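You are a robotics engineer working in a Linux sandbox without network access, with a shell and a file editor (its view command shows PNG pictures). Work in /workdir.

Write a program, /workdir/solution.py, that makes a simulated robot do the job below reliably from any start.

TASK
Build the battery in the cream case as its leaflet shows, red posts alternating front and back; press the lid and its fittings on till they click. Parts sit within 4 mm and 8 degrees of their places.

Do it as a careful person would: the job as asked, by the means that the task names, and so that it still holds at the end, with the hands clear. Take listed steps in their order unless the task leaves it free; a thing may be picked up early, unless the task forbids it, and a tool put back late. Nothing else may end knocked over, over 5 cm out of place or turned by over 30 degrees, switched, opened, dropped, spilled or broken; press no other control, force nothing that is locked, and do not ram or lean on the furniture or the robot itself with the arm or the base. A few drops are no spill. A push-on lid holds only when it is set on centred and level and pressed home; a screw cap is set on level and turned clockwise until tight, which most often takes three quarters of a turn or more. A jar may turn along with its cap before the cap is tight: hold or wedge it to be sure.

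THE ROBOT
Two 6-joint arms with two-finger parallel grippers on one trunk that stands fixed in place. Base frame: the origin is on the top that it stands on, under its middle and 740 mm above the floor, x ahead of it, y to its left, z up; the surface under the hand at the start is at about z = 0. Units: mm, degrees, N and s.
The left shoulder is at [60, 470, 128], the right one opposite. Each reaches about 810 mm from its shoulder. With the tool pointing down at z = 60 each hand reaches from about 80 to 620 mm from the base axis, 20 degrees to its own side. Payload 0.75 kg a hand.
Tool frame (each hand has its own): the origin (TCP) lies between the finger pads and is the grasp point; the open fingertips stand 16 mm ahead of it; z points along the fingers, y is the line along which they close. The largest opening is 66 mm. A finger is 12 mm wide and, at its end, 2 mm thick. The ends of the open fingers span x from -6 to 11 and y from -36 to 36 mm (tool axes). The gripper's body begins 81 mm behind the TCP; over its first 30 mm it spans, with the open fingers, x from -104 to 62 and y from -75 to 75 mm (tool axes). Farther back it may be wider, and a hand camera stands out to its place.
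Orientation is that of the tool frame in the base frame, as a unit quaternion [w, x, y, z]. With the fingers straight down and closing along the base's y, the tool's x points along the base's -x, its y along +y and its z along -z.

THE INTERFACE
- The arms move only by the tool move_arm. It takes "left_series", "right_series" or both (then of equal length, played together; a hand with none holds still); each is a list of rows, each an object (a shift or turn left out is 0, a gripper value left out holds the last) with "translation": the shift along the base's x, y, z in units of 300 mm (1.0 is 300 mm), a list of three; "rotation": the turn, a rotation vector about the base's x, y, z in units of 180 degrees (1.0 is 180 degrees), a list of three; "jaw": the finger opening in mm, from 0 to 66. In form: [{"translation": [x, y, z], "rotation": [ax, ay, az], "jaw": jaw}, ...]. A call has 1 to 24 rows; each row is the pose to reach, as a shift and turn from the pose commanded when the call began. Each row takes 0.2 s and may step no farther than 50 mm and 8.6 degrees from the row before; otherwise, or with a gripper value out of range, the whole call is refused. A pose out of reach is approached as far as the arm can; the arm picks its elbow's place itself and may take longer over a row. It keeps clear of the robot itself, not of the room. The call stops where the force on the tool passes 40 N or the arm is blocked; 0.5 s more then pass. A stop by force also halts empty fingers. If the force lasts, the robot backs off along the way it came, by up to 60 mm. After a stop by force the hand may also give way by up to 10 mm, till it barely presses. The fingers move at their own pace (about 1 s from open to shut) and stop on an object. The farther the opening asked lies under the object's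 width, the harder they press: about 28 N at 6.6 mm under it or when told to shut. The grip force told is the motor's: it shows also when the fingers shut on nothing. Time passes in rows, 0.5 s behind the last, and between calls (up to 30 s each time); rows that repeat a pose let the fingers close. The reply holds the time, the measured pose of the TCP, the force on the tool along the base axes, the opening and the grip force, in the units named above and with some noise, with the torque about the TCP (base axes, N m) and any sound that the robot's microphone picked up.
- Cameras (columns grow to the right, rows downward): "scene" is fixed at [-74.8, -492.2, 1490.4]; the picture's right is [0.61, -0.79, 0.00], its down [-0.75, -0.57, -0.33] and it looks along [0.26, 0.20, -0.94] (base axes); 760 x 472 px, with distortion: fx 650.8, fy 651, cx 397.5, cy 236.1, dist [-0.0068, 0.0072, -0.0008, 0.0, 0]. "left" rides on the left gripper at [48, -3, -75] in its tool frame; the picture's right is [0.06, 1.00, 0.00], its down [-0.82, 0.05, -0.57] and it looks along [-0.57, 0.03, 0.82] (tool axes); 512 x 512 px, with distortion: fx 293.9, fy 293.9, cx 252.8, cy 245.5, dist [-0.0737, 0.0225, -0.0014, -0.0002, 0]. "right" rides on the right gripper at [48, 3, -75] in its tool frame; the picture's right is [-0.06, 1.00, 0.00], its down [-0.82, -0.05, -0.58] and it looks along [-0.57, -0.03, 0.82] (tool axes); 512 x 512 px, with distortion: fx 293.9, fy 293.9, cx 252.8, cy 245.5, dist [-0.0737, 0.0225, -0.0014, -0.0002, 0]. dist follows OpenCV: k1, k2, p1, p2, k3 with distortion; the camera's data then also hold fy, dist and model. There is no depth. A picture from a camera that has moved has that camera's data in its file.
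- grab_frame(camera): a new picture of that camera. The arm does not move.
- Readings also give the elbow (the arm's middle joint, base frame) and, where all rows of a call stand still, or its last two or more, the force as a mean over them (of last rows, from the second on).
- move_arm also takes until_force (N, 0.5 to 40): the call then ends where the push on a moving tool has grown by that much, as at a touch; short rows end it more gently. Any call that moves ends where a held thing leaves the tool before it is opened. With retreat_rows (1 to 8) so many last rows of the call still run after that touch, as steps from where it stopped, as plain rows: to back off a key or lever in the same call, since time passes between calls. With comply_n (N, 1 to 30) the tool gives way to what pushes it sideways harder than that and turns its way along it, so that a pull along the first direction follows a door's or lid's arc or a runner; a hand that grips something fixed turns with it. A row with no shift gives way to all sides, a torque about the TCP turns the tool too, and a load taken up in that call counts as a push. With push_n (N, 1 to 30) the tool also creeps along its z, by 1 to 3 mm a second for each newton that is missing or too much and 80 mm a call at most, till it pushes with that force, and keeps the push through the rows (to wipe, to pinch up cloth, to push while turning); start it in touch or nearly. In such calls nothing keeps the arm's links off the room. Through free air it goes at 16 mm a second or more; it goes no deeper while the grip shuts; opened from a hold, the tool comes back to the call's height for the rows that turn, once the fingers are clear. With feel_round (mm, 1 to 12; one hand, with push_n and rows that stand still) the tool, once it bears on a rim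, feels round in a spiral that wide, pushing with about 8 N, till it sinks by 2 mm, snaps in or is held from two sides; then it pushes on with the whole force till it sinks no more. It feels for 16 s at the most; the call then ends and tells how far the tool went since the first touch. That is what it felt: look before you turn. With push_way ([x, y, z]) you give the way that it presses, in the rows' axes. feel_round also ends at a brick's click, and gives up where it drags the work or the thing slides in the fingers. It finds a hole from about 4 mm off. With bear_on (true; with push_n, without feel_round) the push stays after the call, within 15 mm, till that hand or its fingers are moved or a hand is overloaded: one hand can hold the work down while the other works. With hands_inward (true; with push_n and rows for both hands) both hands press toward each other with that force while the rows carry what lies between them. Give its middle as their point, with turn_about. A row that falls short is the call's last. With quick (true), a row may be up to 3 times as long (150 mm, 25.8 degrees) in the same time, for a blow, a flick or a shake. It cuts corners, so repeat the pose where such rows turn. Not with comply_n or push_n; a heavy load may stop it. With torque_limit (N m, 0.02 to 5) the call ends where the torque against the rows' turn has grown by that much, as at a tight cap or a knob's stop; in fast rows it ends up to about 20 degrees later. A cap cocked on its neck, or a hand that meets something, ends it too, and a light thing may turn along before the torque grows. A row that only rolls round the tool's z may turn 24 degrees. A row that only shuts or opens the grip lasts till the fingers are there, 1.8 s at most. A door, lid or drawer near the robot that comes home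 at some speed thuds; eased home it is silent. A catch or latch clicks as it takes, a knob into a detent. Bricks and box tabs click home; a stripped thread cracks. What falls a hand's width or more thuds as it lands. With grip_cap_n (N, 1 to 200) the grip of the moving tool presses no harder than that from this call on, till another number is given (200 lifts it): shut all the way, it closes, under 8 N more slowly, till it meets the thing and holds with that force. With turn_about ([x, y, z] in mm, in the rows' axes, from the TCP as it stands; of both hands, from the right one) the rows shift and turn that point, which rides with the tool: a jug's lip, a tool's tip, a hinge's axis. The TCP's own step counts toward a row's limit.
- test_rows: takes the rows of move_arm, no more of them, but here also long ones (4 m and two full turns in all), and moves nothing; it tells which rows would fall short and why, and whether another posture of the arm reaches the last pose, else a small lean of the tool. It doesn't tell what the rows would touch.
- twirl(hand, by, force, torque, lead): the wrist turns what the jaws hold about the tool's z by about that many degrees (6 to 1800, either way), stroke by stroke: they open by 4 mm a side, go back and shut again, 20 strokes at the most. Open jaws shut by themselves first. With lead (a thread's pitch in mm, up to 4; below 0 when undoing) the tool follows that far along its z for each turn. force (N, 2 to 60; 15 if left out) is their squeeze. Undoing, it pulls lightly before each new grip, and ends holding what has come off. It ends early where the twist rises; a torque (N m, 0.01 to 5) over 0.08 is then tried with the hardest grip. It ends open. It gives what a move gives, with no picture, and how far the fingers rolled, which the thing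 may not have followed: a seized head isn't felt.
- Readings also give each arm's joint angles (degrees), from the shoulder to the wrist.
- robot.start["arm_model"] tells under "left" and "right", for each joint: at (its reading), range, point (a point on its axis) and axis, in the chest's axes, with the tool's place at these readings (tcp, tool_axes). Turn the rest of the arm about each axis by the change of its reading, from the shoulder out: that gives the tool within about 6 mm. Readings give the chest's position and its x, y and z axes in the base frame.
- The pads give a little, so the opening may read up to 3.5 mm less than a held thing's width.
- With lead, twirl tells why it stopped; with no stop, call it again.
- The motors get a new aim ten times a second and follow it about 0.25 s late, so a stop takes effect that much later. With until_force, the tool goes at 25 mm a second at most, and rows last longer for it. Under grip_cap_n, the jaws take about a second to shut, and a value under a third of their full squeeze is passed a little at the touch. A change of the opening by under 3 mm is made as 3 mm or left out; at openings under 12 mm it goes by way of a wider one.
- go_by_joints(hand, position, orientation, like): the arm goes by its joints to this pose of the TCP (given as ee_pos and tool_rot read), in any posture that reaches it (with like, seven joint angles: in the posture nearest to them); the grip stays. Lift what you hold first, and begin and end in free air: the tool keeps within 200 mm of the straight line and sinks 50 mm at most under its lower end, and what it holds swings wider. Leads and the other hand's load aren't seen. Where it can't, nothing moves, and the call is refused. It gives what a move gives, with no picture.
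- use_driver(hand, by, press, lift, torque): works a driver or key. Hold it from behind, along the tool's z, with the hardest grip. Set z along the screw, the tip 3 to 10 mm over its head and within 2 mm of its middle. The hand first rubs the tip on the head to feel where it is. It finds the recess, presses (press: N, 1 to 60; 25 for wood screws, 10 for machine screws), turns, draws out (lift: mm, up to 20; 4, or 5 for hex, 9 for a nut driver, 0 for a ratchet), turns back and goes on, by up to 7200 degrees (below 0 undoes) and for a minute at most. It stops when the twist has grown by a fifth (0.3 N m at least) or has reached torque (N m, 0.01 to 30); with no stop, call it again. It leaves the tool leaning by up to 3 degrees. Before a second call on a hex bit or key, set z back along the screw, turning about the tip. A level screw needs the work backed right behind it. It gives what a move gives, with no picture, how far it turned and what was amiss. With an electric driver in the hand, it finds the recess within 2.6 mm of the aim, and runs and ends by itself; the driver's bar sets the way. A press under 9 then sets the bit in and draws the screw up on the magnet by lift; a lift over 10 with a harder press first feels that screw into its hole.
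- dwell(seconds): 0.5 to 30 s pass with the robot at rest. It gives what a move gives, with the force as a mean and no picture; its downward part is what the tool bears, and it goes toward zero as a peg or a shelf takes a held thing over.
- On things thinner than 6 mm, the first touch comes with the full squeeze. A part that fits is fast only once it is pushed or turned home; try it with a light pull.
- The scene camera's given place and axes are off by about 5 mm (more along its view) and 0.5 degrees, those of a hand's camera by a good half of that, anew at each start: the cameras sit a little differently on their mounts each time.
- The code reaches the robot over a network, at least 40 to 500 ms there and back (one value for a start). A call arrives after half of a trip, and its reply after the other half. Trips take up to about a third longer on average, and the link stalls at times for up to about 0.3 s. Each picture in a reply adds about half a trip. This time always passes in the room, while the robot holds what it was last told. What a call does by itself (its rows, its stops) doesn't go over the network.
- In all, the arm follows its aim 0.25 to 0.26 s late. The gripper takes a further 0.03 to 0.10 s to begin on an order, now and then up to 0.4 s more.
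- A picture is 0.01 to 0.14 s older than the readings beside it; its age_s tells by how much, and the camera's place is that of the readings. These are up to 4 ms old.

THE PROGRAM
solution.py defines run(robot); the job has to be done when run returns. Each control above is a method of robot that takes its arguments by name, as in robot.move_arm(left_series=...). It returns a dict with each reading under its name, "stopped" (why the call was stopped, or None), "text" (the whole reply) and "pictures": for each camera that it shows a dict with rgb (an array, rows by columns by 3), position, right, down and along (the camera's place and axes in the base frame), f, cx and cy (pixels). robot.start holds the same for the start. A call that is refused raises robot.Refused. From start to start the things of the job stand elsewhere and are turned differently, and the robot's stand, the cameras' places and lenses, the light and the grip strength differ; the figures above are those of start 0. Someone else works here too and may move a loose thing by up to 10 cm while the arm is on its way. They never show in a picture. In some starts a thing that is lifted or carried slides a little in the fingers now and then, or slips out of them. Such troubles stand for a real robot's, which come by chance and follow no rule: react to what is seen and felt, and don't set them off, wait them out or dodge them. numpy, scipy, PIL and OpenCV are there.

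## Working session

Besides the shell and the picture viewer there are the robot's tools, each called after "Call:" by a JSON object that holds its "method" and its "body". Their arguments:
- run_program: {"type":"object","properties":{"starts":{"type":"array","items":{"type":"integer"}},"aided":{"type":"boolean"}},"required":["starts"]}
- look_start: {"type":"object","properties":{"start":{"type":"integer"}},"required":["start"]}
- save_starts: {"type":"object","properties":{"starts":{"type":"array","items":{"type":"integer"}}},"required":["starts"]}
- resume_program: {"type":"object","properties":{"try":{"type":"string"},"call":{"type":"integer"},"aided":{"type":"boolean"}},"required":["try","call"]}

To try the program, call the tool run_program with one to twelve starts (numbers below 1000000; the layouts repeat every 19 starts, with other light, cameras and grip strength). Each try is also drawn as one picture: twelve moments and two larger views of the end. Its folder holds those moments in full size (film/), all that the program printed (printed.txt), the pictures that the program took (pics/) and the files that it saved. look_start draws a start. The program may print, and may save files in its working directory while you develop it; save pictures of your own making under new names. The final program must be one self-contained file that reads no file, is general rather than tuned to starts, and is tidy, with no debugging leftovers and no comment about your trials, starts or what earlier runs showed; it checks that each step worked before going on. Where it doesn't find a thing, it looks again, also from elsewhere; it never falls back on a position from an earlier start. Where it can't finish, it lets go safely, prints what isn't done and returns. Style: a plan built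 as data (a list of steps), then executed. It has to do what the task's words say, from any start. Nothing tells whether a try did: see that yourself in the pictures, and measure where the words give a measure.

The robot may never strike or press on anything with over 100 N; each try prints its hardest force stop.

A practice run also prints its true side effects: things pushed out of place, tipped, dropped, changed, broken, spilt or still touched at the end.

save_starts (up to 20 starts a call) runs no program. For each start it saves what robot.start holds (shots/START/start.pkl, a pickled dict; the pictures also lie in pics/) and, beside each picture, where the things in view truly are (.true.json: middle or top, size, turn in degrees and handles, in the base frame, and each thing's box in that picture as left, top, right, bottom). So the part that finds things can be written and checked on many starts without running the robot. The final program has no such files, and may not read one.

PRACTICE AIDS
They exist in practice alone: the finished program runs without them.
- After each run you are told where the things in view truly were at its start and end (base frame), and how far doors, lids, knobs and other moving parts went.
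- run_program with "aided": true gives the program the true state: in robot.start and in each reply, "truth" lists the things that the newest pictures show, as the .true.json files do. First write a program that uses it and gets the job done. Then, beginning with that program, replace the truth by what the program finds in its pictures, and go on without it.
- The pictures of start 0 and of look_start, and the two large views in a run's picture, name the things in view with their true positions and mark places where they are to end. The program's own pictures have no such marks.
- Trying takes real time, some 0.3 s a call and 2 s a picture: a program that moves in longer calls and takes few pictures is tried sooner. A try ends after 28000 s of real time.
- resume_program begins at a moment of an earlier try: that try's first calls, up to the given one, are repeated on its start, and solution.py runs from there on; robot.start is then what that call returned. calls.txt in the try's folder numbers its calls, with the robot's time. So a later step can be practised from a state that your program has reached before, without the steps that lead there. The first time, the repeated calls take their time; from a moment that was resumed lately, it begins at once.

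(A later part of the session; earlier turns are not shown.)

Call:
{"method": "run_program", "body": {"starts": [186,205,224,243,193,212,189,190,191,192], "aided": true}}

```text
start 186: the program ran to its end; ended at 1267 s after 932 calls; force stops 0; side effects: none; picture: runs/060_start186/film.png
truly, at the start (base frame, mm): empty battery case middle [289.0, -246.0, 46.0], turned -90.0 degrees; plate pack middle [265.0, 84.0, 60.0], turned -90.0 degrees; plate pack middle [477.0, -39.0, 52.0], turned -21.0 degrees; plate pack middle [557.0, 89.0, 52.0], turned 112.0 degrees; plate pack middle [129.0, -51.0, 52.0], turned -140.0 degrees; plate pack middle [371.0, 22.0, 60.0], turned -90.0 degrees; plate pack middle [304.0, 192.0, 29.0], turned -130.0 degrees; cell link middle [383.0, -472.0, 5.0], turned -91.0 degrees; cell link middle [195.0, -298.0, 5.0], turned 20.0 degrees; cell link middle [218.0, -416.0, 5.0], turned 75.0 degrees; cell link middle [164.0, -191.0, 5.0], turned 154.0 degrees; terminal pillar middle [320.0, -101.0, 20.0], turned 21.0 degrees; terminal pillar middle [63.0, -313.0, 20.0], turned -134.0 degrees; blue battery lid middle [465.0, -263.0, 20.0], turned -89.0 degrees; yellow vent strip middle [471.0, -602.0, 10.0], turned 61.0 degrees; yellow vent strip middle [382.0, -211.0, 10.0], turned 74.0 degrees
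truly, at the end (base frame, mm): empty battery case middle [288.0, -245.0, 46.0], turned -90.0 degrees; plate pack middle [289.0, -203.0, 57.0], turned 89.0 degrees; plate pack middle [288.0, -314.0, 57.0], turned 90.0 degrees; plate pack middle [288.0, -174.0, 57.0], turned -90.0 degrees; plate pack middle [289.0, -232.0, 57.0], turned -90.0 degrees; plate pack middle [289.0, -259.0, 57.0], turned 90.0 degrees; cell link middle [311.0, -189.0, 98.0], turned 92.0 degrees; cell link middle [311.0, -246.0, 98.0], turned -91.0 degrees; blue battery lid middle [288.0, -245.0, 108.0], turned -90.0 degrees; yellow vent strip middle [298.0, -203.0, 129.0], turned 90.0 degrees; yellow vent strip middle [297.0, -287.0, 129.0], turned 90.0 degrees; green charge eye middle [262.0, -259.0, 127.0], turned -49.0 degrees; red post cap middle [267.0, -175.0, 127.0], turned 133.0 degrees; black post cap middle [266.0, -315.0, 127.0], turned -124.0 degrees; refilled battery middle [298.0, 380.0, 58.0], turned -90.0 degrees; red terminal boot middle [343.0, 250.0, 15.0], turned -90.0 degrees
Setback with the vent strip at the - end: the strip is not where it was.
The battery is built.

start 205: the program ran to its end; ended at 1057 s after 875 calls; force stops 0; side effects: none; picture: runs/060_start205/film.png
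truly, at the start (base frame, mm): empty battery case middle [289.0, -246.0, 46.0], turned -90.0 degrees; plate pack middle [265.0, 84.0, 60.0], turned -90.0 degrees; plate pack middle [477.0, -39.0, 52.0], turned -21.0 degrees; plate pack middle [557.0, 89.0, 52.0], turned 112.0 degrees; plate pack middle [129.0, -51.0, 52.0], turned -140.0 degrees; plate pack middle [371.0, 22.0, 60.0], turned -90.0 degrees; plate pack middle [304.0, 192.0, 29.0], turned -130.0 degrees; cell link middle [383.0, -472.0, 5.0], turned -91.0 degrees; cell link middle [195.0, -298.0, 5.0], turned 20.0 degrees; cell link middle [218.0, -416.0, 5.0], turned 75.0 degrees; cell link middle [164.0, -191.0, 5.0], turned 154.0 degrees; cell link middle [153.0, -602.0, 5.0], turned -150.0 degrees; terminal pillar middle [320.0, -101.0, 20.0], turned 21.0 degrees; terminal pillar middle [63.0, -313.0, 20.0], turned -134.0 degrees; blue battery lid middle [466.0, -262.0, 20.0], turned -89.0 degrees; yellow vent strip middle [471.0, -602.0, 10.0], turned 61.0 degrees
truly, at the end (base frame, mm): empty battery case middle [289.0, -246.0, 46.0], turned -90.0 degrees; plate pack middle [289.0, -203.0, 57.0], turned 90.0 degrees; plate pack middle [289.0, -315.0, 57.0], turned 90.0 degrees; plate pack middle [289.0, -175.0, 57.0], turned -90.0 degrees; plate pack middle [290.0, -232.0, 57.0], turned -90.0 degrees; plate pack middle [289.0, -260.0, 57.0], turned 89.0 degrees; cell link middle [312.0, -189.0, 98.0], turned 90.0 degrees; cell link middle [312.0, -246.0, 98.0], turned -91.0 degrees; blue battery lid middle [289.0, -246.0, 108.0], turned -90.0 degrees; yellow vent strip middle [298.0, -204.0, 129.0], turned 90.0 degrees; yellow vent strip middle [298.0, -288.0, 129.0], turned -90.0 degrees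; green charge eye middle [263.0, -260.0, 127.0], turned -49.0 degrees; red post cap middle [268.0, -176.0, 127.0], turned 131.0 degrees; black post cap middle [267.0, -316.0, 127.0], turned -124.0 degrees; refilled battery middle [298.0, 380.0, 58.0], turned -90.0 degrees; red terminal boot middle [343.0, 250.0, 15.0], turned -90.0 degrees
The battery is built.

start 224: the program ran to its end; ended at 1053 s after 903 calls; force stops 0; side effects: none; picture: runs/060_start224/film.png
truly, at the start (base frame, mm): empty battery case middle [289.0, -246.0, 46.0], turned -90.0 degrees; plate pack middle [265.0, 84.0, 60.0], turned -90.0 degrees; plate pack middle [477.0, -39.0, 52.0], turned -21.0 degrees; plate pack middle [557.0, 89.0, 52.0], turned 112.0 degrees; plate pack middle [129.0, -51.0, 52.0], turned -140.0 degrees; plate pack middle [371.0, 22.0, 60.0], turned -90.0 degrees; plate pack middle [304.0, 192.0, 29.0], turned -130.0 degrees; cell link middle [383.0, -472.0, 5.0], turned -91.0 degrees; cell link middle [195.0, -298.0, 5.0], turned 20.0 degrees; cell link middle [218.0, -416.0, 5.0], turned 75.0 degrees; cell link middle [164.0, -191.0, 5.0], turned 154.0 degrees; cell link middle [153.0, -602.0, 5.0], turned -150.0 degrees; terminal pillar middle [320.0, -101.0, 20.0], turned 21.0 degrees; terminal pillar middle [63.0, -313.0, 20.0], turned -134.0 degrees; blue battery lid middle [466.0, -262.0, 20.0], turned -89.0 degrees; yellow vent strip middle [471.0, -602.0, 10.0], turned 61.0 degrees
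truly, at the end (base frame, mm): empty battery case middle [291.0, -244.0, 46.0], turned -90.0 degrees; plate pack middle [291.0, -202.0, 57.0], turned 90.0 degrees; plate pack middle [290.0, -314.0, 57.0], turned 90.0 degrees; plate pack middle [291.0, -174.0, 57.0], turned -90.0 degrees; plate pack middle [291.0, -230.0, 57.0], turned -90.0 degrees; plate pack middle [291.0, -258.0, 57.0], turned 90.0 degrees; cell link middle [312.0, -187.0, 98.0], turned 90.0 degrees; cell link middle [313.0, -244.0, 98.0], turned -90.0 degrees; blue battery lid middle [291.0, -244.0, 108.0], turned -90.0 degrees; yellow vent strip middle [300.0, -202.0, 129.0], turned 90.0 degrees; yellow vent strip middle [300.0, -286.0, 129.0], turned -90.0 degrees; green charge eye middle [265.0, -258.0, 127.0], turned -49.0 degrees; red post cap middle [269.0, -174.0, 127.0], turned 132.0 degrees; black post cap middle [269.0, -314.0, 127.0], turned -124.0 degrees; refilled battery middle [298.0, 380.0, 58.0], turned -90.0 degrees; red terminal boot middle [343.0, 250.0, 15.0], turned -90.0 degrees
The battery is built.

start 243: the program ran to its end; ended at 1385 s after 925 calls; force stops 0; side effects: none; picture: runs/060_start243/film.png
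truly, at the start (base frame, mm): empty battery case middle [289.0, -246.0, 46.0], turned -90.0 degrees; plate pack middle [265.0, 84.0, 60.0], turned -90.0 degrees; plate pack middle [477.0, -39.0, 52.0], turned -21.0 degrees; plate pack middle [557.0, 89.0, 52.0], turned 112.0 degrees; plate pack middle [129.0, -51.0, 52.0], turned -140.0 degrees; plate pack middle [371.0, 22.0, 60.0], turned -90.0 degrees; plate pack middle [304.0, 192.0, 29.0], turned -130.0 degrees; cell link middle [383.0, -472.0, 5.0], turned -91.0 degrees; cell link middle [195.0, -298.0, 5.0], turned 20.0 degrees; cell link middle [218.0, -416.0, 5.0], turned 75.0 degrees; cell link middle [164.0, -191.0, 5.0], turned 154.0 degrees; terminal pillar middle [320.0, -101.0, 20.0], turned 21.0 degrees; terminal pillar middle [63.0, -313.0, 20.0], turned -134.0 degrees; blue battery lid middle [466.0, -262.0, 20.0], turned -89.0 degrees; yellow vent strip middle [471.0, -602.0, 10.0], turned 61.0 degrees; yellow vent strip middle [382.0, -211.0, 10.0], turned 74.0 degrees
truly, at the end (base frame, mm): empty battery case middle [290.0, -245.0, 46.0], turned -90.0 degrees; plate pack middle [289.0, -203.0, 57.0], turned 90.0 degrees; plate pack middle [291.0, -315.0, 57.0], turned 90.0 degrees; plate pack middle [290.0, -176.0, 57.0], turned -90.0 degrees; plate pack middle [290.0, -231.0, 57.0], turned -90.0 degrees; plate pack middle [290.0, -260.0, 57.0], turned 90.0 degrees; cell link middle [312.0, -190.0, 98.0], turned 90.0 degrees; cell link middle [313.0, -245.0, 98.0], turned -90.0 degrees; blue battery lid middle [290.0, -245.0, 108.0], turned -90.0 degrees; yellow vent strip middle [299.0, -203.0, 129.0], turned 90.0 degrees; yellow vent strip middle [299.0, -287.0, 129.0], turned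 -90.0 degrees; green charge eye middle [264.0, -259.0, 127.0], turned -49.0 degrees; red post cap middle [268.0, -175.0, 127.0], turned 132.0 degrees; black post cap middle [268.0, -315.0, 127.0], turned -124.0 degrees; refilled battery middle [298.0, 380.0, 58.0], turned -90.0 degrees; red terminal boot middle [343.0, 250.0, 15.0], turned -90.0 degrees
Setback with the link from cell 5 to 6: the link is not where it was.
The battery is built.

start 193: the program ran to its end; ended at 1095 s after 931 calls; force stops 0; side effects: none; picture: runs/060_start193/film.png
truly, at the start (base frame, mm): empty battery case middle [274.0, -94.0, 46.0], turned -93.0 degrees; plate pack middle [432.0, 68.0, 52.0], turned 17.0 degrees; plate pack middle [430.0, 234.0, 52.0], turned -12.0 degrees; plate pack middle [184.0, -23.0, 52.0], turned 164.0 degrees; plate pack middle [547.0, 139.0, 52.0], turned 82.0 degrees; plate pack middle [326.0, 130.0, 60.0], turned -89.0 degrees; plate pack middle [360.0, -49.0, 52.0], turned 179.0 degrees; cell link middle [64.0, -68.0, 5.0], turned -59.0 degrees; cell link middle [316.0, -238.0, 5.0], turned 172.0 degrees; cell link middle [130.0, -254.0, 5.0], turned -152.0 degrees; cell link middle [75.0, -341.0, 5.0], turned -97.0 degrees; cell link middle [352.0, -297.0, 5.0], turned -95.0 degrees; terminal pillar middle [357.0, -501.0, 20.0], turned 63.0 degrees; terminal pillar middle [250.0, -357.0, 20.0], turned 167.0 degrees; blue battery lid middle [433.0, -110.0, 20.0], turned -90.0 degrees; yellow vent strip middle [464.0, -412.0, 10.0], turned -28.0 degrees
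truly, at the end (base frame, mm): empty battery case middle [275.0, -94.0, 46.0], turned -93.0 degrees; plate pack middle [270.0, -164.0, 57.0], turned 86.0 degrees; plate pack middle [278.0, -23.0, 57.0], turned -93.0 degrees; plate pack middle [273.0, -108.0, 57.0], turned 87.0 degrees; plate pack middle [276.0, -52.0, 57.0], turned 87.0 degrees; plate pack middle [275.0, -79.0, 57.0], turned -93.0 degrees; cell link middle [254.0, -63.0, 98.0], turned -94.0 degrees; blue battery lid middle [275.0, -94.0, 108.0], turned -93.0 degrees; yellow vent strip middle [286.0, -52.0, 129.0], turned 87.0 degrees; yellow vent strip middle [281.0, -136.0, 129.0], turned -94.0 degrees; green charge eye middle [248.0, -106.0, 128.0], turned 133.0 degrees; red post cap middle [256.0, -22.0, 127.0], turned -39.0 degrees; black post cap middle [249.0, -162.0, 127.0], turned 13.0 degrees; refilled battery middle [298.0, 480.0, 58.0], turned -90.0 degrees; red terminal boot middle [343.0, 350.0, 15.0], turned -90.0 degrees; brass thumb nut middle [284.0, 350.0, 6.0], turned -90.0 degrees
The battery is built.

start 212: the program ran to its end; ended at 1182 s after 913 calls; force stops 0; side effects: none; picture: runs/060_start212/film.png
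truly, at the start (base frame, mm): empty battery case middle [274.0, -94.0, 46.0], turned -93.0 degrees; plate pack middle [432.0, 68.0, 52.0], turned 17.0 degrees; plate pack middle [430.0, 234.0, 52.0], turned -12.0 degrees; plate pack middle [184.0, -23.0, 52.0], turned 164.0 degrees; plate pack middle [547.0, 139.0, 52.0], turned 82.0 degrees; plate pack middle [326.0, 130.0, 60.0], turned -89.0 degrees; plate pack middle [360.0, -49.0, 52.0], turned 179.0 degrees; cell link middle [64.0, -68.0, 5.0], turned -59.0 degrees; cell link middle [316.0, -238.0, 5.0], turned 172.0 degrees; cell link middle [130.0, -254.0, 5.0], turned -152.0 degrees; cell link middle [75.0, -341.0, 5.0], turned -97.0 degrees; cell link middle [352.0, -297.0, 5.0], turned -95.0 degrees; terminal pillar middle [357.0, -501.0, 20.0], turned 63.0 degrees; terminal pillar middle [250.0, -357.0, 20.0], turned 167.0 degrees; blue battery lid middle [433.0, -110.0, 20.0], turned -90.0 degrees; yellow vent strip middle [464.0, -412.0, 10.0], turned -28.0 degrees
truly, at the end (base frame, mm): empty battery case middle [275.0, -93.0, 46.0], turned -93.0 degrees; plate pack middle [270.0, -163.0, 57.0], turned 87.0 degrees; plate pack middle [279.0, -22.0, 57.0], turned -93.0 degrees; plate pack middle [273.0, -106.0, 57.0], turned 87.0 degrees; plate pack middle [277.0, -50.0, 57.0], turned 87.0 degrees; plate pack middle [275.0, -79.0, 57.0], turned -93.0 degrees; cell link middle [255.0, -63.0, 98.0], turned -94.0 degrees; blue battery lid middle [275.0, -93.0, 108.0], turned -93.0 degrees; yellow vent strip middle [286.0, -51.0, 129.0], turned -93.0 degrees; yellow vent strip middle [281.0, -135.0, 129.0], turned -94.0 degrees; green charge eye middle [248.0, -105.0, 127.0], turned 132.0 degrees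; red post cap middle [257.0, -22.0, 127.0], turned -44.0 degrees; black post cap middle [249.0, -161.0, 127.0], turned 13.0 degrees; refilled battery middle [298.0, 480.0, 58.0], turned -90.0 degrees; red terminal boot middle [343.0, 350.0, 15.0], turned -90.0 degrees; brass thumb nut middle [284.0, 350.0, 6.0], turned -90.0 degrees
The battery is built.

start 189: the program ran to its end; ended at 1173 s after 912 calls; force stops 0; side effects: none; picture: runs/060_start189/film.png
truly, at the start (base frame, mm): empty battery case middle [312.0, -118.0, 46.0], turned -94.0 degrees; plate pack middle [124.0, -45.0, 52.0], turned 77.0 degrees; plate pack middle [349.0, 241.0, 52.0], turned -107.0 degrees; plate pack middle [146.0, 73.0, 52.0], turned -100.0 degrees; plate pack middle [451.0, 236.0, 52.0], turned 10.0 degrees; plate pack middle [167.0, 224.0, 52.0], turned 145.0 degrees; plate pack middle [469.0, 125.0, 52.0], turned -26.0 degrees; cell link middle [537.0, -396.0, 5.0], turned 32.0 degrees; cell link middle [42.0, -307.0, 5.0], turned -72.0 degrees; cell link middle [397.0, -415.0, 5.0], turned 22.0 degrees; cell link middle [309.0, -268.0, 5.0], turned 87.0 degrees; cell link middle [138.0, -116.0, 5.0], turned -46.0 degrees; terminal pillar middle [190.0, -265.0, 20.0], turned -156.0 degrees; terminal pillar middle [418.0, -347.0, 20.0], turned -179.0 degrees; blue battery lid middle [422.0, -92.0, 20.0], turned -89.0 degrees; yellow vent strip middle [419.0, -272.0, 10.0], turned 33.0 degrees
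truly, at the end (base frame, mm): empty battery case middle [313.0, -117.0, 46.0], turned -94.0 degrees; plate pack middle [313.0, -103.0, 57.0], turned -94.0 degrees; plate pack middle [312.0, -130.0, 57.0], turned 86.0 degrees; plate pack middle [318.0, -46.0, 57.0], turned -94.0 degrees; plate pack middle [309.0, -186.0, 57.0], turned 86.0 degrees; plate pack middle [310.0, -158.0, 57.0], turned -94.0 degrees; plate pack middle [315.0, -74.0, 57.0], turned 86.0 degrees; cell link middle [290.0, -142.0, 98.0], turned -94.0 degrees; cell link middle [293.0, -87.0, 98.0], turned -94.0 degrees; terminal pillar middle [286.0, -184.0, 113.0], turned -34.0 degrees; blue battery lid middle [313.0, -117.0, 108.0], turned -94.0 degrees; yellow vent strip middle [319.0, -159.0, 129.0], turned -94.0 degrees; yellow vent strip middle [325.0, -76.0, 129.0], turned 86.0 degrees; green charge eye middle [286.0, -129.0, 127.0], turned -144.0 degrees; red post cap middle [296.0, -45.0, 127.0], turned 71.0 degrees; black post cap middle [286.0, -185.0, 127.0], turned 68.0 degrees
Setback with the link from cell 2 to 3: the link is not where it was.
Setback with the link from cell 2 to 3: no free way for the right arm.
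The battery is built.

start 190: the program ran to its end; ended at 1301 s after 915 calls; force stops 0; side effects: none; picture: runs/060_start190/film.png
truly, at the start (base frame, mm): empty battery case middle [275.0, -175.0, 46.0], turned 134.0 degrees; plate pack middle [135.0, 11.0, 52.0], turned 6.0 degrees; plate pack middle [123.0, -147.0, 52.0], turned -129.0 degrees; plate pack middle [478.0, 116.0, 52.0], turned -80.0 degrees; plate pack middle [389.0, 160.0, 52.0], turned 165.0 degrees; plate pack middle [187.0, 138.0, 52.0], turned 1.0 degrees; plate pack middle [480.0, -10.0, 52.0], turned -16.0 degrees; cell link middle [95.0, -219.0, 5.0], turned 26.0 degrees; cell link middle [418.0, -360.0, 5.0], turned -117.0 degrees; cell link middle [312.0, -440.0, 5.0], turned 144.0 degrees; cell link middle [221.0, -627.0, 5.0], turned -164.0 degrees; cell link middle [321.0, -567.0, 5.0], turned -22.0 degrees; terminal pillar middle [529.0, -457.0, 20.0], turned 108.0 degrees; terminal pillar middle [239.0, -439.0, 20.0], turned 45.0 degrees; blue battery lid middle [436.0, -189.0, 20.0], turned -85.0 degrees; yellow vent strip middle [241.0, -344.0, 10.0], turned 80.0 degrees
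truly, at the end (base frame, mm): empty battery case middle [276.0, -173.0, 46.0], turned 134.0 degrees; plate pack middle [286.0, -182.0, 57.0], turned 134.0 degrees; plate pack middle [325.0, -223.0, 57.0], turned 134.0 degrees; plate pack middle [228.0, -122.0, 57.0], turned -46.0 degrees; plate pack middle [267.0, -163.0, 57.0], turned -46.0 degrees; plate pack middle [306.0, -203.0, 57.0], turned -46.0 degrees; plate pack middle [248.0, -142.0, 57.0], turned 134.0 degrees; cell link middle [261.0, -187.0, 98.0], turned 133.0 degrees; cell link middle [300.0, -228.0, 98.0], turned -46.0 degrees; cell link middle [273.0, -136.0, 98.0], turned -46.0 degrees; cell link middle [222.0, -147.0, 98.0], turned 133.0 degrees; terminal pillar middle [244.0, -106.0, 113.0], turned -88.0 degrees; terminal pillar middle [341.0, -207.0, 113.0], turned -31.0 degrees; blue battery lid middle [276.0, -173.0, 108.0], turned 134.0 degrees; yellow vent strip middle [241.0, -149.0, 129.0], turned -46.0 degrees; yellow vent strip middle [299.0, -209.0, 129.0], turned 134.0 degrees
Setback with the red cap: the red cap is not where it was.
The battery is built.

start 191: the program ran to its end; ended at 2209 s after 1352 calls; force stops 0; side effects: nb pillar0 on the floor; picture: runs/060_start191/film.png
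truly, at the start (base frame, mm): empty battery case middle [303.0, -92.0, 46.0], turned -88.0 degrees; plate pack middle [269.0, 170.0, 60.0], turned -87.0 degrees; plate pack middle [477.0, 61.0, 52.0], turned 176.0 degrees; plate pack middle [131.0, -44.0, 52.0], turned -66.0 degrees; plate pack middle [194.0, 285.0, 52.0], turned 21.0 degrees; plate pack middle [98.0, 188.0, 52.0], turned -84.0 degrees; plate pack middle [66.0, 80.0, 52.0], turned -119.0 degrees; cell link middle [406.0, -257.0, 5.0], turned 60.0 degrees; cell link middle [539.0, -408.0, 5.0], turned 94.0 degrees; cell link middle [235.0, -404.0, 5.0], turned 83.0 degrees; cell link middle [338.0, -435.0, 5.0], turned 134.0 degrees; cell link middle [333.0, -356.0, 5.0], turned -28.0 degrees; terminal pillar middle [54.0, -198.0, 20.0], turned -62.0 degrees; terminal pillar middle [281.0, -514.0, 20.0], turned -72.0 degrees; blue battery lid middle [435.0, -103.0, 20.0], turned -82.0 degrees; yellow vent strip middle [20.0, -282.0, 10.0], turned -38.0 degrees
truly, at the end (base frame, mm): empty battery case middle [305.0, -92.0, 46.0], turned -88.0 degrees; plate pack middle [307.0, -134.0, 57.0], turned -88.0 degrees; plate pack middle [303.0, -49.0, 57.0], turned 92.0 degrees; plate pack middle [302.0, -22.0, 57.0], turned -87.0 degrees; plate pack middle [305.0, -105.0, 57.0], turned 92.0 degrees; plate pack middle [304.0, -77.0, 57.0], turned -88.0 degrees; plate pack middle [307.0, -161.0, 57.0], turned 92.0 degrees; cell link middle [329.0, -146.0, 98.0], turned -88.0 degrees; cell link middle [282.0, -63.0, 98.0], turned -88.0 degrees; cell link middle [284.0, -120.0, 98.0], turned 92.0 degrees; cell link middle [324.0, -34.0, 98.0], turned -88.0 degrees; cell link middle [327.0, -89.0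, 98.0], turned 92.0 degrees; terminal pillar middle [279.0, -23.0, 113.0], turned 50.0 degrees; blue battery lid middle [435.0, -103.0, 20.0], turned -82.0 degrees; yellow vent strip middle [20.0, -282.0, 10.0], turned -38.0 degrees; yellow vent strip middle [214.0, -227.0, 10.0], turned 150.0 degrees
Setback with the pack in cell 3: the pack slipped out of the fingers.
Setback with the pillar on cell 6: the pillar slipped out of the fingers.
Setback with the pillar on cell 6: no pillar is to be found.
Setback with the pillar on cell 6: no pillar is to be found.
, in locate
    start = search(views[-4:], shape, guess, doubt, others, seed=seed)
  File "/workdir/dev/parts/p2_vision.py", line 258, in search
    pixels = view.project(apply(inv(view.T) @ guess, places @ turns + moves[:, None, :3]).astype(np.float32))
                          ~~~~~^^^^^^^^^^^^^^^^^^^^^^^^^^^^^^^^^^^^^^^^^^^^^^^^^^^^^^^^^^
  File "/workdir/dev/parts/p1_geometry.py", line 43, in apply
    def apply(T, points):
    
  File "/workdir/dev/wrap.py", line 7, in boom
    def boom(*a): raise Exception('cpu guard')
                  ^^^^^^^^^^^^^^^^^^^^^^^^^^^^
Exception: cpu guard

start 192: the program ran to its end; ended at 1124 s after 959 calls; force stops 0; side effects: none; picture: runs/060_start192/film.png
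truly, at the start (base frame, mm): empty battery case middle [274.0, -79.0, 46.0], turned 137.0 degrees; plate pack middle [132.0, 77.0, 52.0], turned 140.0 degrees; plate pack middle [272.0, 255.0, 52.0], turned 140.0 degrees; plate pack middle [54.0, 158.0, 52.0], turned -177.0 degrees; plate pack middle [467.0, 61.0, 52.0], turned -29.0 degrees; plate pack middle [481.0, 201.0, 52.0], turned 144.0 degrees; plate pack middle [371.0, 60.0, 60.0], turned -90.0 degrees; cell link middle [372.0, -487.0, 5.0], turned -91.0 degrees; cell link middle [298.0, -352.0, 5.0], turned 45.0 degrees; cell link middle [466.0, -336.0, 5.0], turned 139.0 degrees; cell link middle [367.0, -302.0, 5.0], turned -3.0 degrees; cell link middle [169.0, -278.0, 5.0], turned -91.0 degrees; terminal pillar middle [253.0, -292.0, 20.0], turned -137.0 degrees; terminal pillar middle [369.0, -248.0, 20.0], turned 94.0 degrees; blue battery lid middle [445.0, -119.0, 20.0], turned -90.0 degrees; yellow vent strip middle [303.0, -226.0, 10.0], turned -172.0 degrees
truly, at the end (base frame, mm): empty battery case middle [275.0, -76.0, 46.0], turned 136.0 degrees; plate pack middle [265.0, -66.0, 57.0], turned -43.0 degrees; plate pack middle [245.0, -48.0, 57.0], turned 137.0 degrees; plate pack middle [305.0, -104.0, 57.0], turned -44.0 degrees; plate pack middle [223.0, -28.0, 57.0], turned -44.0 degrees; plate pack middle [285.0, -85.0, 57.0], turned 136.0 degrees; cell link middle [219.0, -53.0, 98.0], turned -43.0 degrees; cell link middle [259.0, -91.0, 98.0], turned 137.0 degrees; cell link middle [300.0, -129.0, 98.0], turned 137.0 degrees; blue battery lid middle [275.0, -76.0, 107.0], turned 137.0 degrees; yellow vent strip middle [238.0, -54.0, 129.0], turned -44.0 degrees; yellow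 vent strip middle [299.0, -112.0, 129.0], turned 137.0 degrees; green charge eye middle [282.0, -48.0, 127.0], turned -140.0 degrees; red post cap middle [341.0, -109.0, 127.0], turned -134.0 degrees; black post cap middle [239.0, -12.0, 127.0], turned 155.0 degrees; refilled battery middle [298.0, 480.0, 58.0], turned -90.0 degrees
Setback with the link from cell 2 to 3: the link slipped out of the fingers.
The battery is built.
```

```bash
cd /workdir/dev; python3 m4.py 060 | cut -c1-220; grep -n "STEP 12" ../runs/060_start191/notes.txt; grep -A25 "STEP 12" ../runs/060_start191/notes.txt | cut -c1-170
```

```text
== 060_start186 89 cpu {'snap': 6} relays 5 push 1 sunk 19 lowered 19
    810 1101 TROUBLE vent strip at the - end the strip is not where it was
== 060_start189 70 cpu {'snap': 6} relays 4 push 0 sunk 19 lowered 19
    551  740 TROUBLE link from cell 2 to 3 the link is not where it was
    564  756 TROUBLE link from cell 2 to 3 no free way for the right arm
== 060_start190 63 cpu {'snap': 6} relays 5 push 0 sunk 22 lowered 19
    826 1180 TROUBLE red cap the red cap is not where it was
== 060_start191 1200 cpu {'thud, thud, thud, thud': [720], 'thud': [721]} relays 7 push 0 sunk 15 lowered 12
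    166  266 TROUBLE pack in cell 3 the pack slipped out of the fingers
    721 1132 TROUBLE pillar on cell 6 the pillar slipped out of the fingers
    910 1421 TROUBLE pillar on cell 6 no pillar is to be found
   1168 1872 TROUBLE pillar on cell 6 no pillar is to be found
   stop 165 in row 6 (left hand): the held thing left the tool; the commanded p [67, 80, 183] [83, -5, 0, 107, 13, 61, 145]
   stop 720 in row 8 (right hand): the held thing left the tool; the commanded  [54, -169, 196] [92, -11, 0, 108, -1, 82, -148]
== 060_start192 61 cpu {'snap': 6} relays 5 push 0 sunk 26 lowered 19
    581  706 TROUBLE link from cell 2 to 3 the link slipped out of the fingers
   stop 580 in row 8 (right hand): the held thing left the tool; the commanded  [361, -302, 153] [29, 0, 0, 105, 0, 77, -150]
== 060_start193 70 cpu {'snap': 6} relays 6 push 0 sunk 24 lowered 19
== 060_start205 84 cpu {'snap': 6} relays 5 push 1 sunk 19 lowered 19
== 060_start212 68 cpu {'snap': 6} relays 6 push 0 sunk 23 lowered 20
== 060_start224 99 cpu {'snap': 6} relays 5 push 1 sunk 19 lowered 20
== 060_start243 89 cpu {'snap': 6} relays 5 push 1 sunk 19 lowered 19
    501  781 TROUBLE link from cell 5 to 6 the link is not where it was
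360: 706 1111 STEP 12 pillar on cell 6 cpu 58
 706 1111 STEP 12 pillar on cell 6 cpu 58
 706 1111   direct [  50.51 -197.21   -0.29   -0.04    0.05    0.  ] 0.0 180
 709 1115 confirm pillar 0.67 83 0.67 83 [ 1.42 -0.08  0.05  0.02 -0.08  0.  ]
 711 1117 confirm pillar 0.63 166 0.66 83 [-0.12  0.17  0.32 -0.03 -0.08 -0.  ]
 718 1125 confirm pillar 0.54 82 0.54 82 [-0.3   0.04 -0.05  0.13  0.05 -0.  ]
 721 1132 TROUBLE pillar on cell 6 the pillar slipped out of the fingers
 722 1133   anchor jump [ 0.39 -0.34  0.59 -0.04 -0.16 -0.  ] 1133.1
 727 1143    find pillar 0.53 0.0 [347.77 -17.14   0.     0.     0.     0.  ]
 727 1143    find pillar 0.41 0.0 [350.64 -93.97   0.     0.     0.     0.  ]
 727 1143    find pillar 0.39 0.0 [ 382.79 -134.49    0.      0.      0.      0.  ]
 727 1143    find pillar 0.36 0.03 [392.04  57.98   0.     0.     0.     0.  ]
 727 1143    find pillar 0.35 0.19 [ 332.54 -230.41    0.07    0.03    0.      0.  ]
 727 1143    find pillar 0.41 0.0 [ 353.44 -165.4     0.      0.      0.      0.  ]
 727 1143    find pillar 0.31 0.0 [ 381.1  -119.46    0.      0.      0.      0.  ]
 727 1143    find pillar 0.32 0.0 [ 350.6  -108.41    0.      0.      0.      0.  ]
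 727 1143    find pillar 0.3 0.13 [387.29  66.7   -0.14  -0.    -0.03   0.  ]
 727 1143    find pillar 0.25 0.01 [344.76  48.89   0.     0.     0.     0.  ]
 727 1143    find pillar 0.35 0.02 [405.48  45.31   0.     0.     0.     0.  ]
 727 1143    find pillar 0.27 0.0 [335.42  32.89   0.     0.     0.     0.  ]
 727 1143    find pillar 0.36 0.0 [ 351.47 -133.29    0.      0.      0.      0.  ]
 727 1143    find pillar 0.44 0.0 [348.76 -11.95   0.     0.     0.     0.  ]
 727 1143    find pillar 0.28 0.0 [346.19   1.66   0.     0.     0.     0.  ]
 727 1143    find pillar 0.33 0.0 [401.45  41.29   0.     0.     0.     0.  ]
 727 1143    find pillar 0.28 0.09 [353.98  60.92   0.07  -0.     0.01  -0.  ]
 727 1143    find pillar 0.24 0.0 [332.21  19.     0.     0.     0.     0.  ]
 727 1143    find pillar 0.27 0.05 [409.91  50.02  -0.04   0.01  -0.     0.  ]
```

View /workdir/runs/060_start191/film.png

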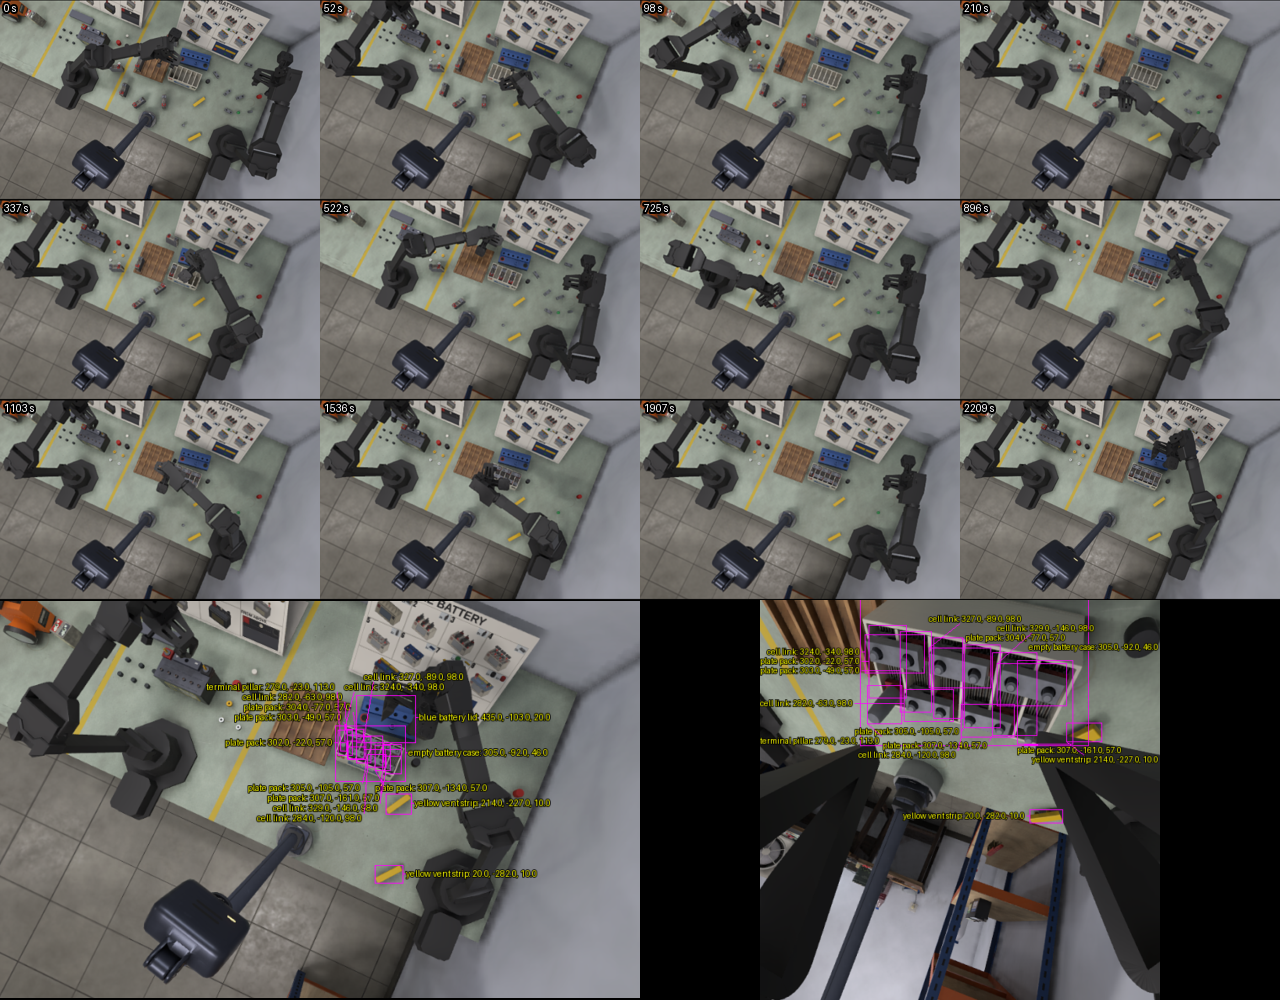

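```bash
cd /workdir/dev; cat m9.py; cat m4.py; ls ../runs | sed 's/_.*//' | sort | uniq -c | awk '{printf "%s:%s ",$2,$1}'; ls ../runs/060_start191; grep -l "floor" ../runs/*/*.txt 2>/dev/null | head
```

```text
"""m9.py RUNNO: drops, outcomes and troubles in brief"""
from rec import load
import glob,sys,numpy as np,re
for r in sorted(glob.glob('/workdir/runs/%s*'%sys.argv[1])):
    L=load(r+'/log.pkl'); print('\n==',r.split('/')[-1],end=''); off=None
    for l in open(r+'/notes.txt'):
        w=l.split()
        if len(w)<3 or not w[0].isdigit(): continue
        if off is None: off=int(w[0]) if w[2]=='STEP' else 0
        if w[2]=='STEP': step=w[3]
        if w[2]=='DROP':
            x=L[min(int(w[0])+5-off,len(L)-1)][2]; T=[t for t in x.get('truth') or [] if w[3] in t['name'] and (t['tilt']>4 or t['centre'][2]>{'pack':62,'link':99,'pillar':114}.get(w[3],60))]
            print('\n',step,w[0],w[3],[tuple(map(int,(*t['centre'],t['tilt']))) for t in T],end=' ')
        if w[2]=='TROUBLE': print(w[0]+':'+' '.join(w[-4:]).replace('out of the fingers','slip').replace('not where it was','gone').replace('gripped where it lies','nogrip').replace('is to be found','nofind'),end=', ')
        if w[2] in('relay','tow','push') and len(sys.argv)>2: print(w[0]+':'+w[2][0],end=' ')
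print()
"""m4.py RUNNO: troubles, stops, sounds, moved bystanders"""
from rec import load
import glob,sys,numpy as np,collections
for r in sorted(glob.glob('/workdir/runs/%s_*'%sys.argv[1])):
    L=load(r+'/log.pkl'); N=open(r+'/notes.txt').read().splitlines()
    S=collections.defaultdict(list)
    for i,(n,k,x) in enumerate(L):
        if x.get('heard'): S[x['heard']].append(i)
    print('==',r.split('/')[-1],N[-1].split()[-1],'cpu',{k:len(v) if k=='snap' else v for k,v in S.items()},'relays',sum('relay' in l for l in N),'push',sum('push' in l for l in N),'sunk',sum('sunk' in l for l in N),'lowered',sum('lowered' in l for l in N))
    for l in N:
        if 'TROUBLE' in l or 'Error' in l: print('  ',l[:140])
    for i,(n,k,x) in enumerate(L):
        h='left' if 'left_series' in k else 'right'
        if x.get('stopped'): print('   stop',i,x['stopped'][8:75],[round(v) for v in x[h+'_ee_pos']],[round(v) for v in x[h+'_joint angles']])
    first={}
    for i,(n,k,x) in enumerate(L):
        for t in x.get('truth') or []:
            if any(w in t['name'] for w in ('boot','nut','spacer','leaflet','rack','valve','refilled','tray')) and 'middle' in t:
                P=first.setdefault(t['name'],[])
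                if all(np.linalg.norm(np.subtract(t['middle'],p))>2.5 for p in P):
                    P.append(t['middle'])
                    if i>140: print('   moved?',i,t['name'],t['middle'])
002:1 003:1 004:1 005:3 006:1 007:1 008:1 009:1 010:1 011:1 012:1 013:1 014:1 015:1 016:2 017:10 018:4 019:8 020:1 021:1 022:1 023:2 024:1 025:6 026:1 027:8 028:4 029:1 030:10 031:1 032:1 033:1 034:1 035:1 036:12 037:12 038:1 039:12 040:12 041:2 042:12 043:10 044:10 045:10 046:10 047:10 048:10 049:6 050:1 051:10 052:1 053:8 054:10 055:10 056:10 057:1 058:1 059:1 060:10 calls.txt
ck00.pkl
ck01.pkl
ck02.pkl
ck03.pkl
ck04.pkl
ck05.pkl
ck06.pkl
ck07.pkl
ck08.pkl
ck09.pkl
ck10.pkl
ck11.pkl
ck12.pkl
ckend.pkl
film
film.png
log.pkl
notes.txt
pics
printed.txt
rgb00.bin
rgb01.bin
rgb02.bin
rgb03.bin
rgb04.bin
rgb05.bin
rgb06.bin
rgb07.bin
rgb08.bin
rgb09.bin
rgb10.bin
rgb11.bin
rgb12.bin
rgb13.bin
solution.py
views.pkl
../runs/044_start10/notes.txt
../runs/044_start3/notes.txt
../runs/044_start8/notes.txt
../runs/047_start112/notes.txt
../runs/051_start131/notes.txt
../runs/051_start131/printed.txt
../runs/060_start191/notes.txt
```

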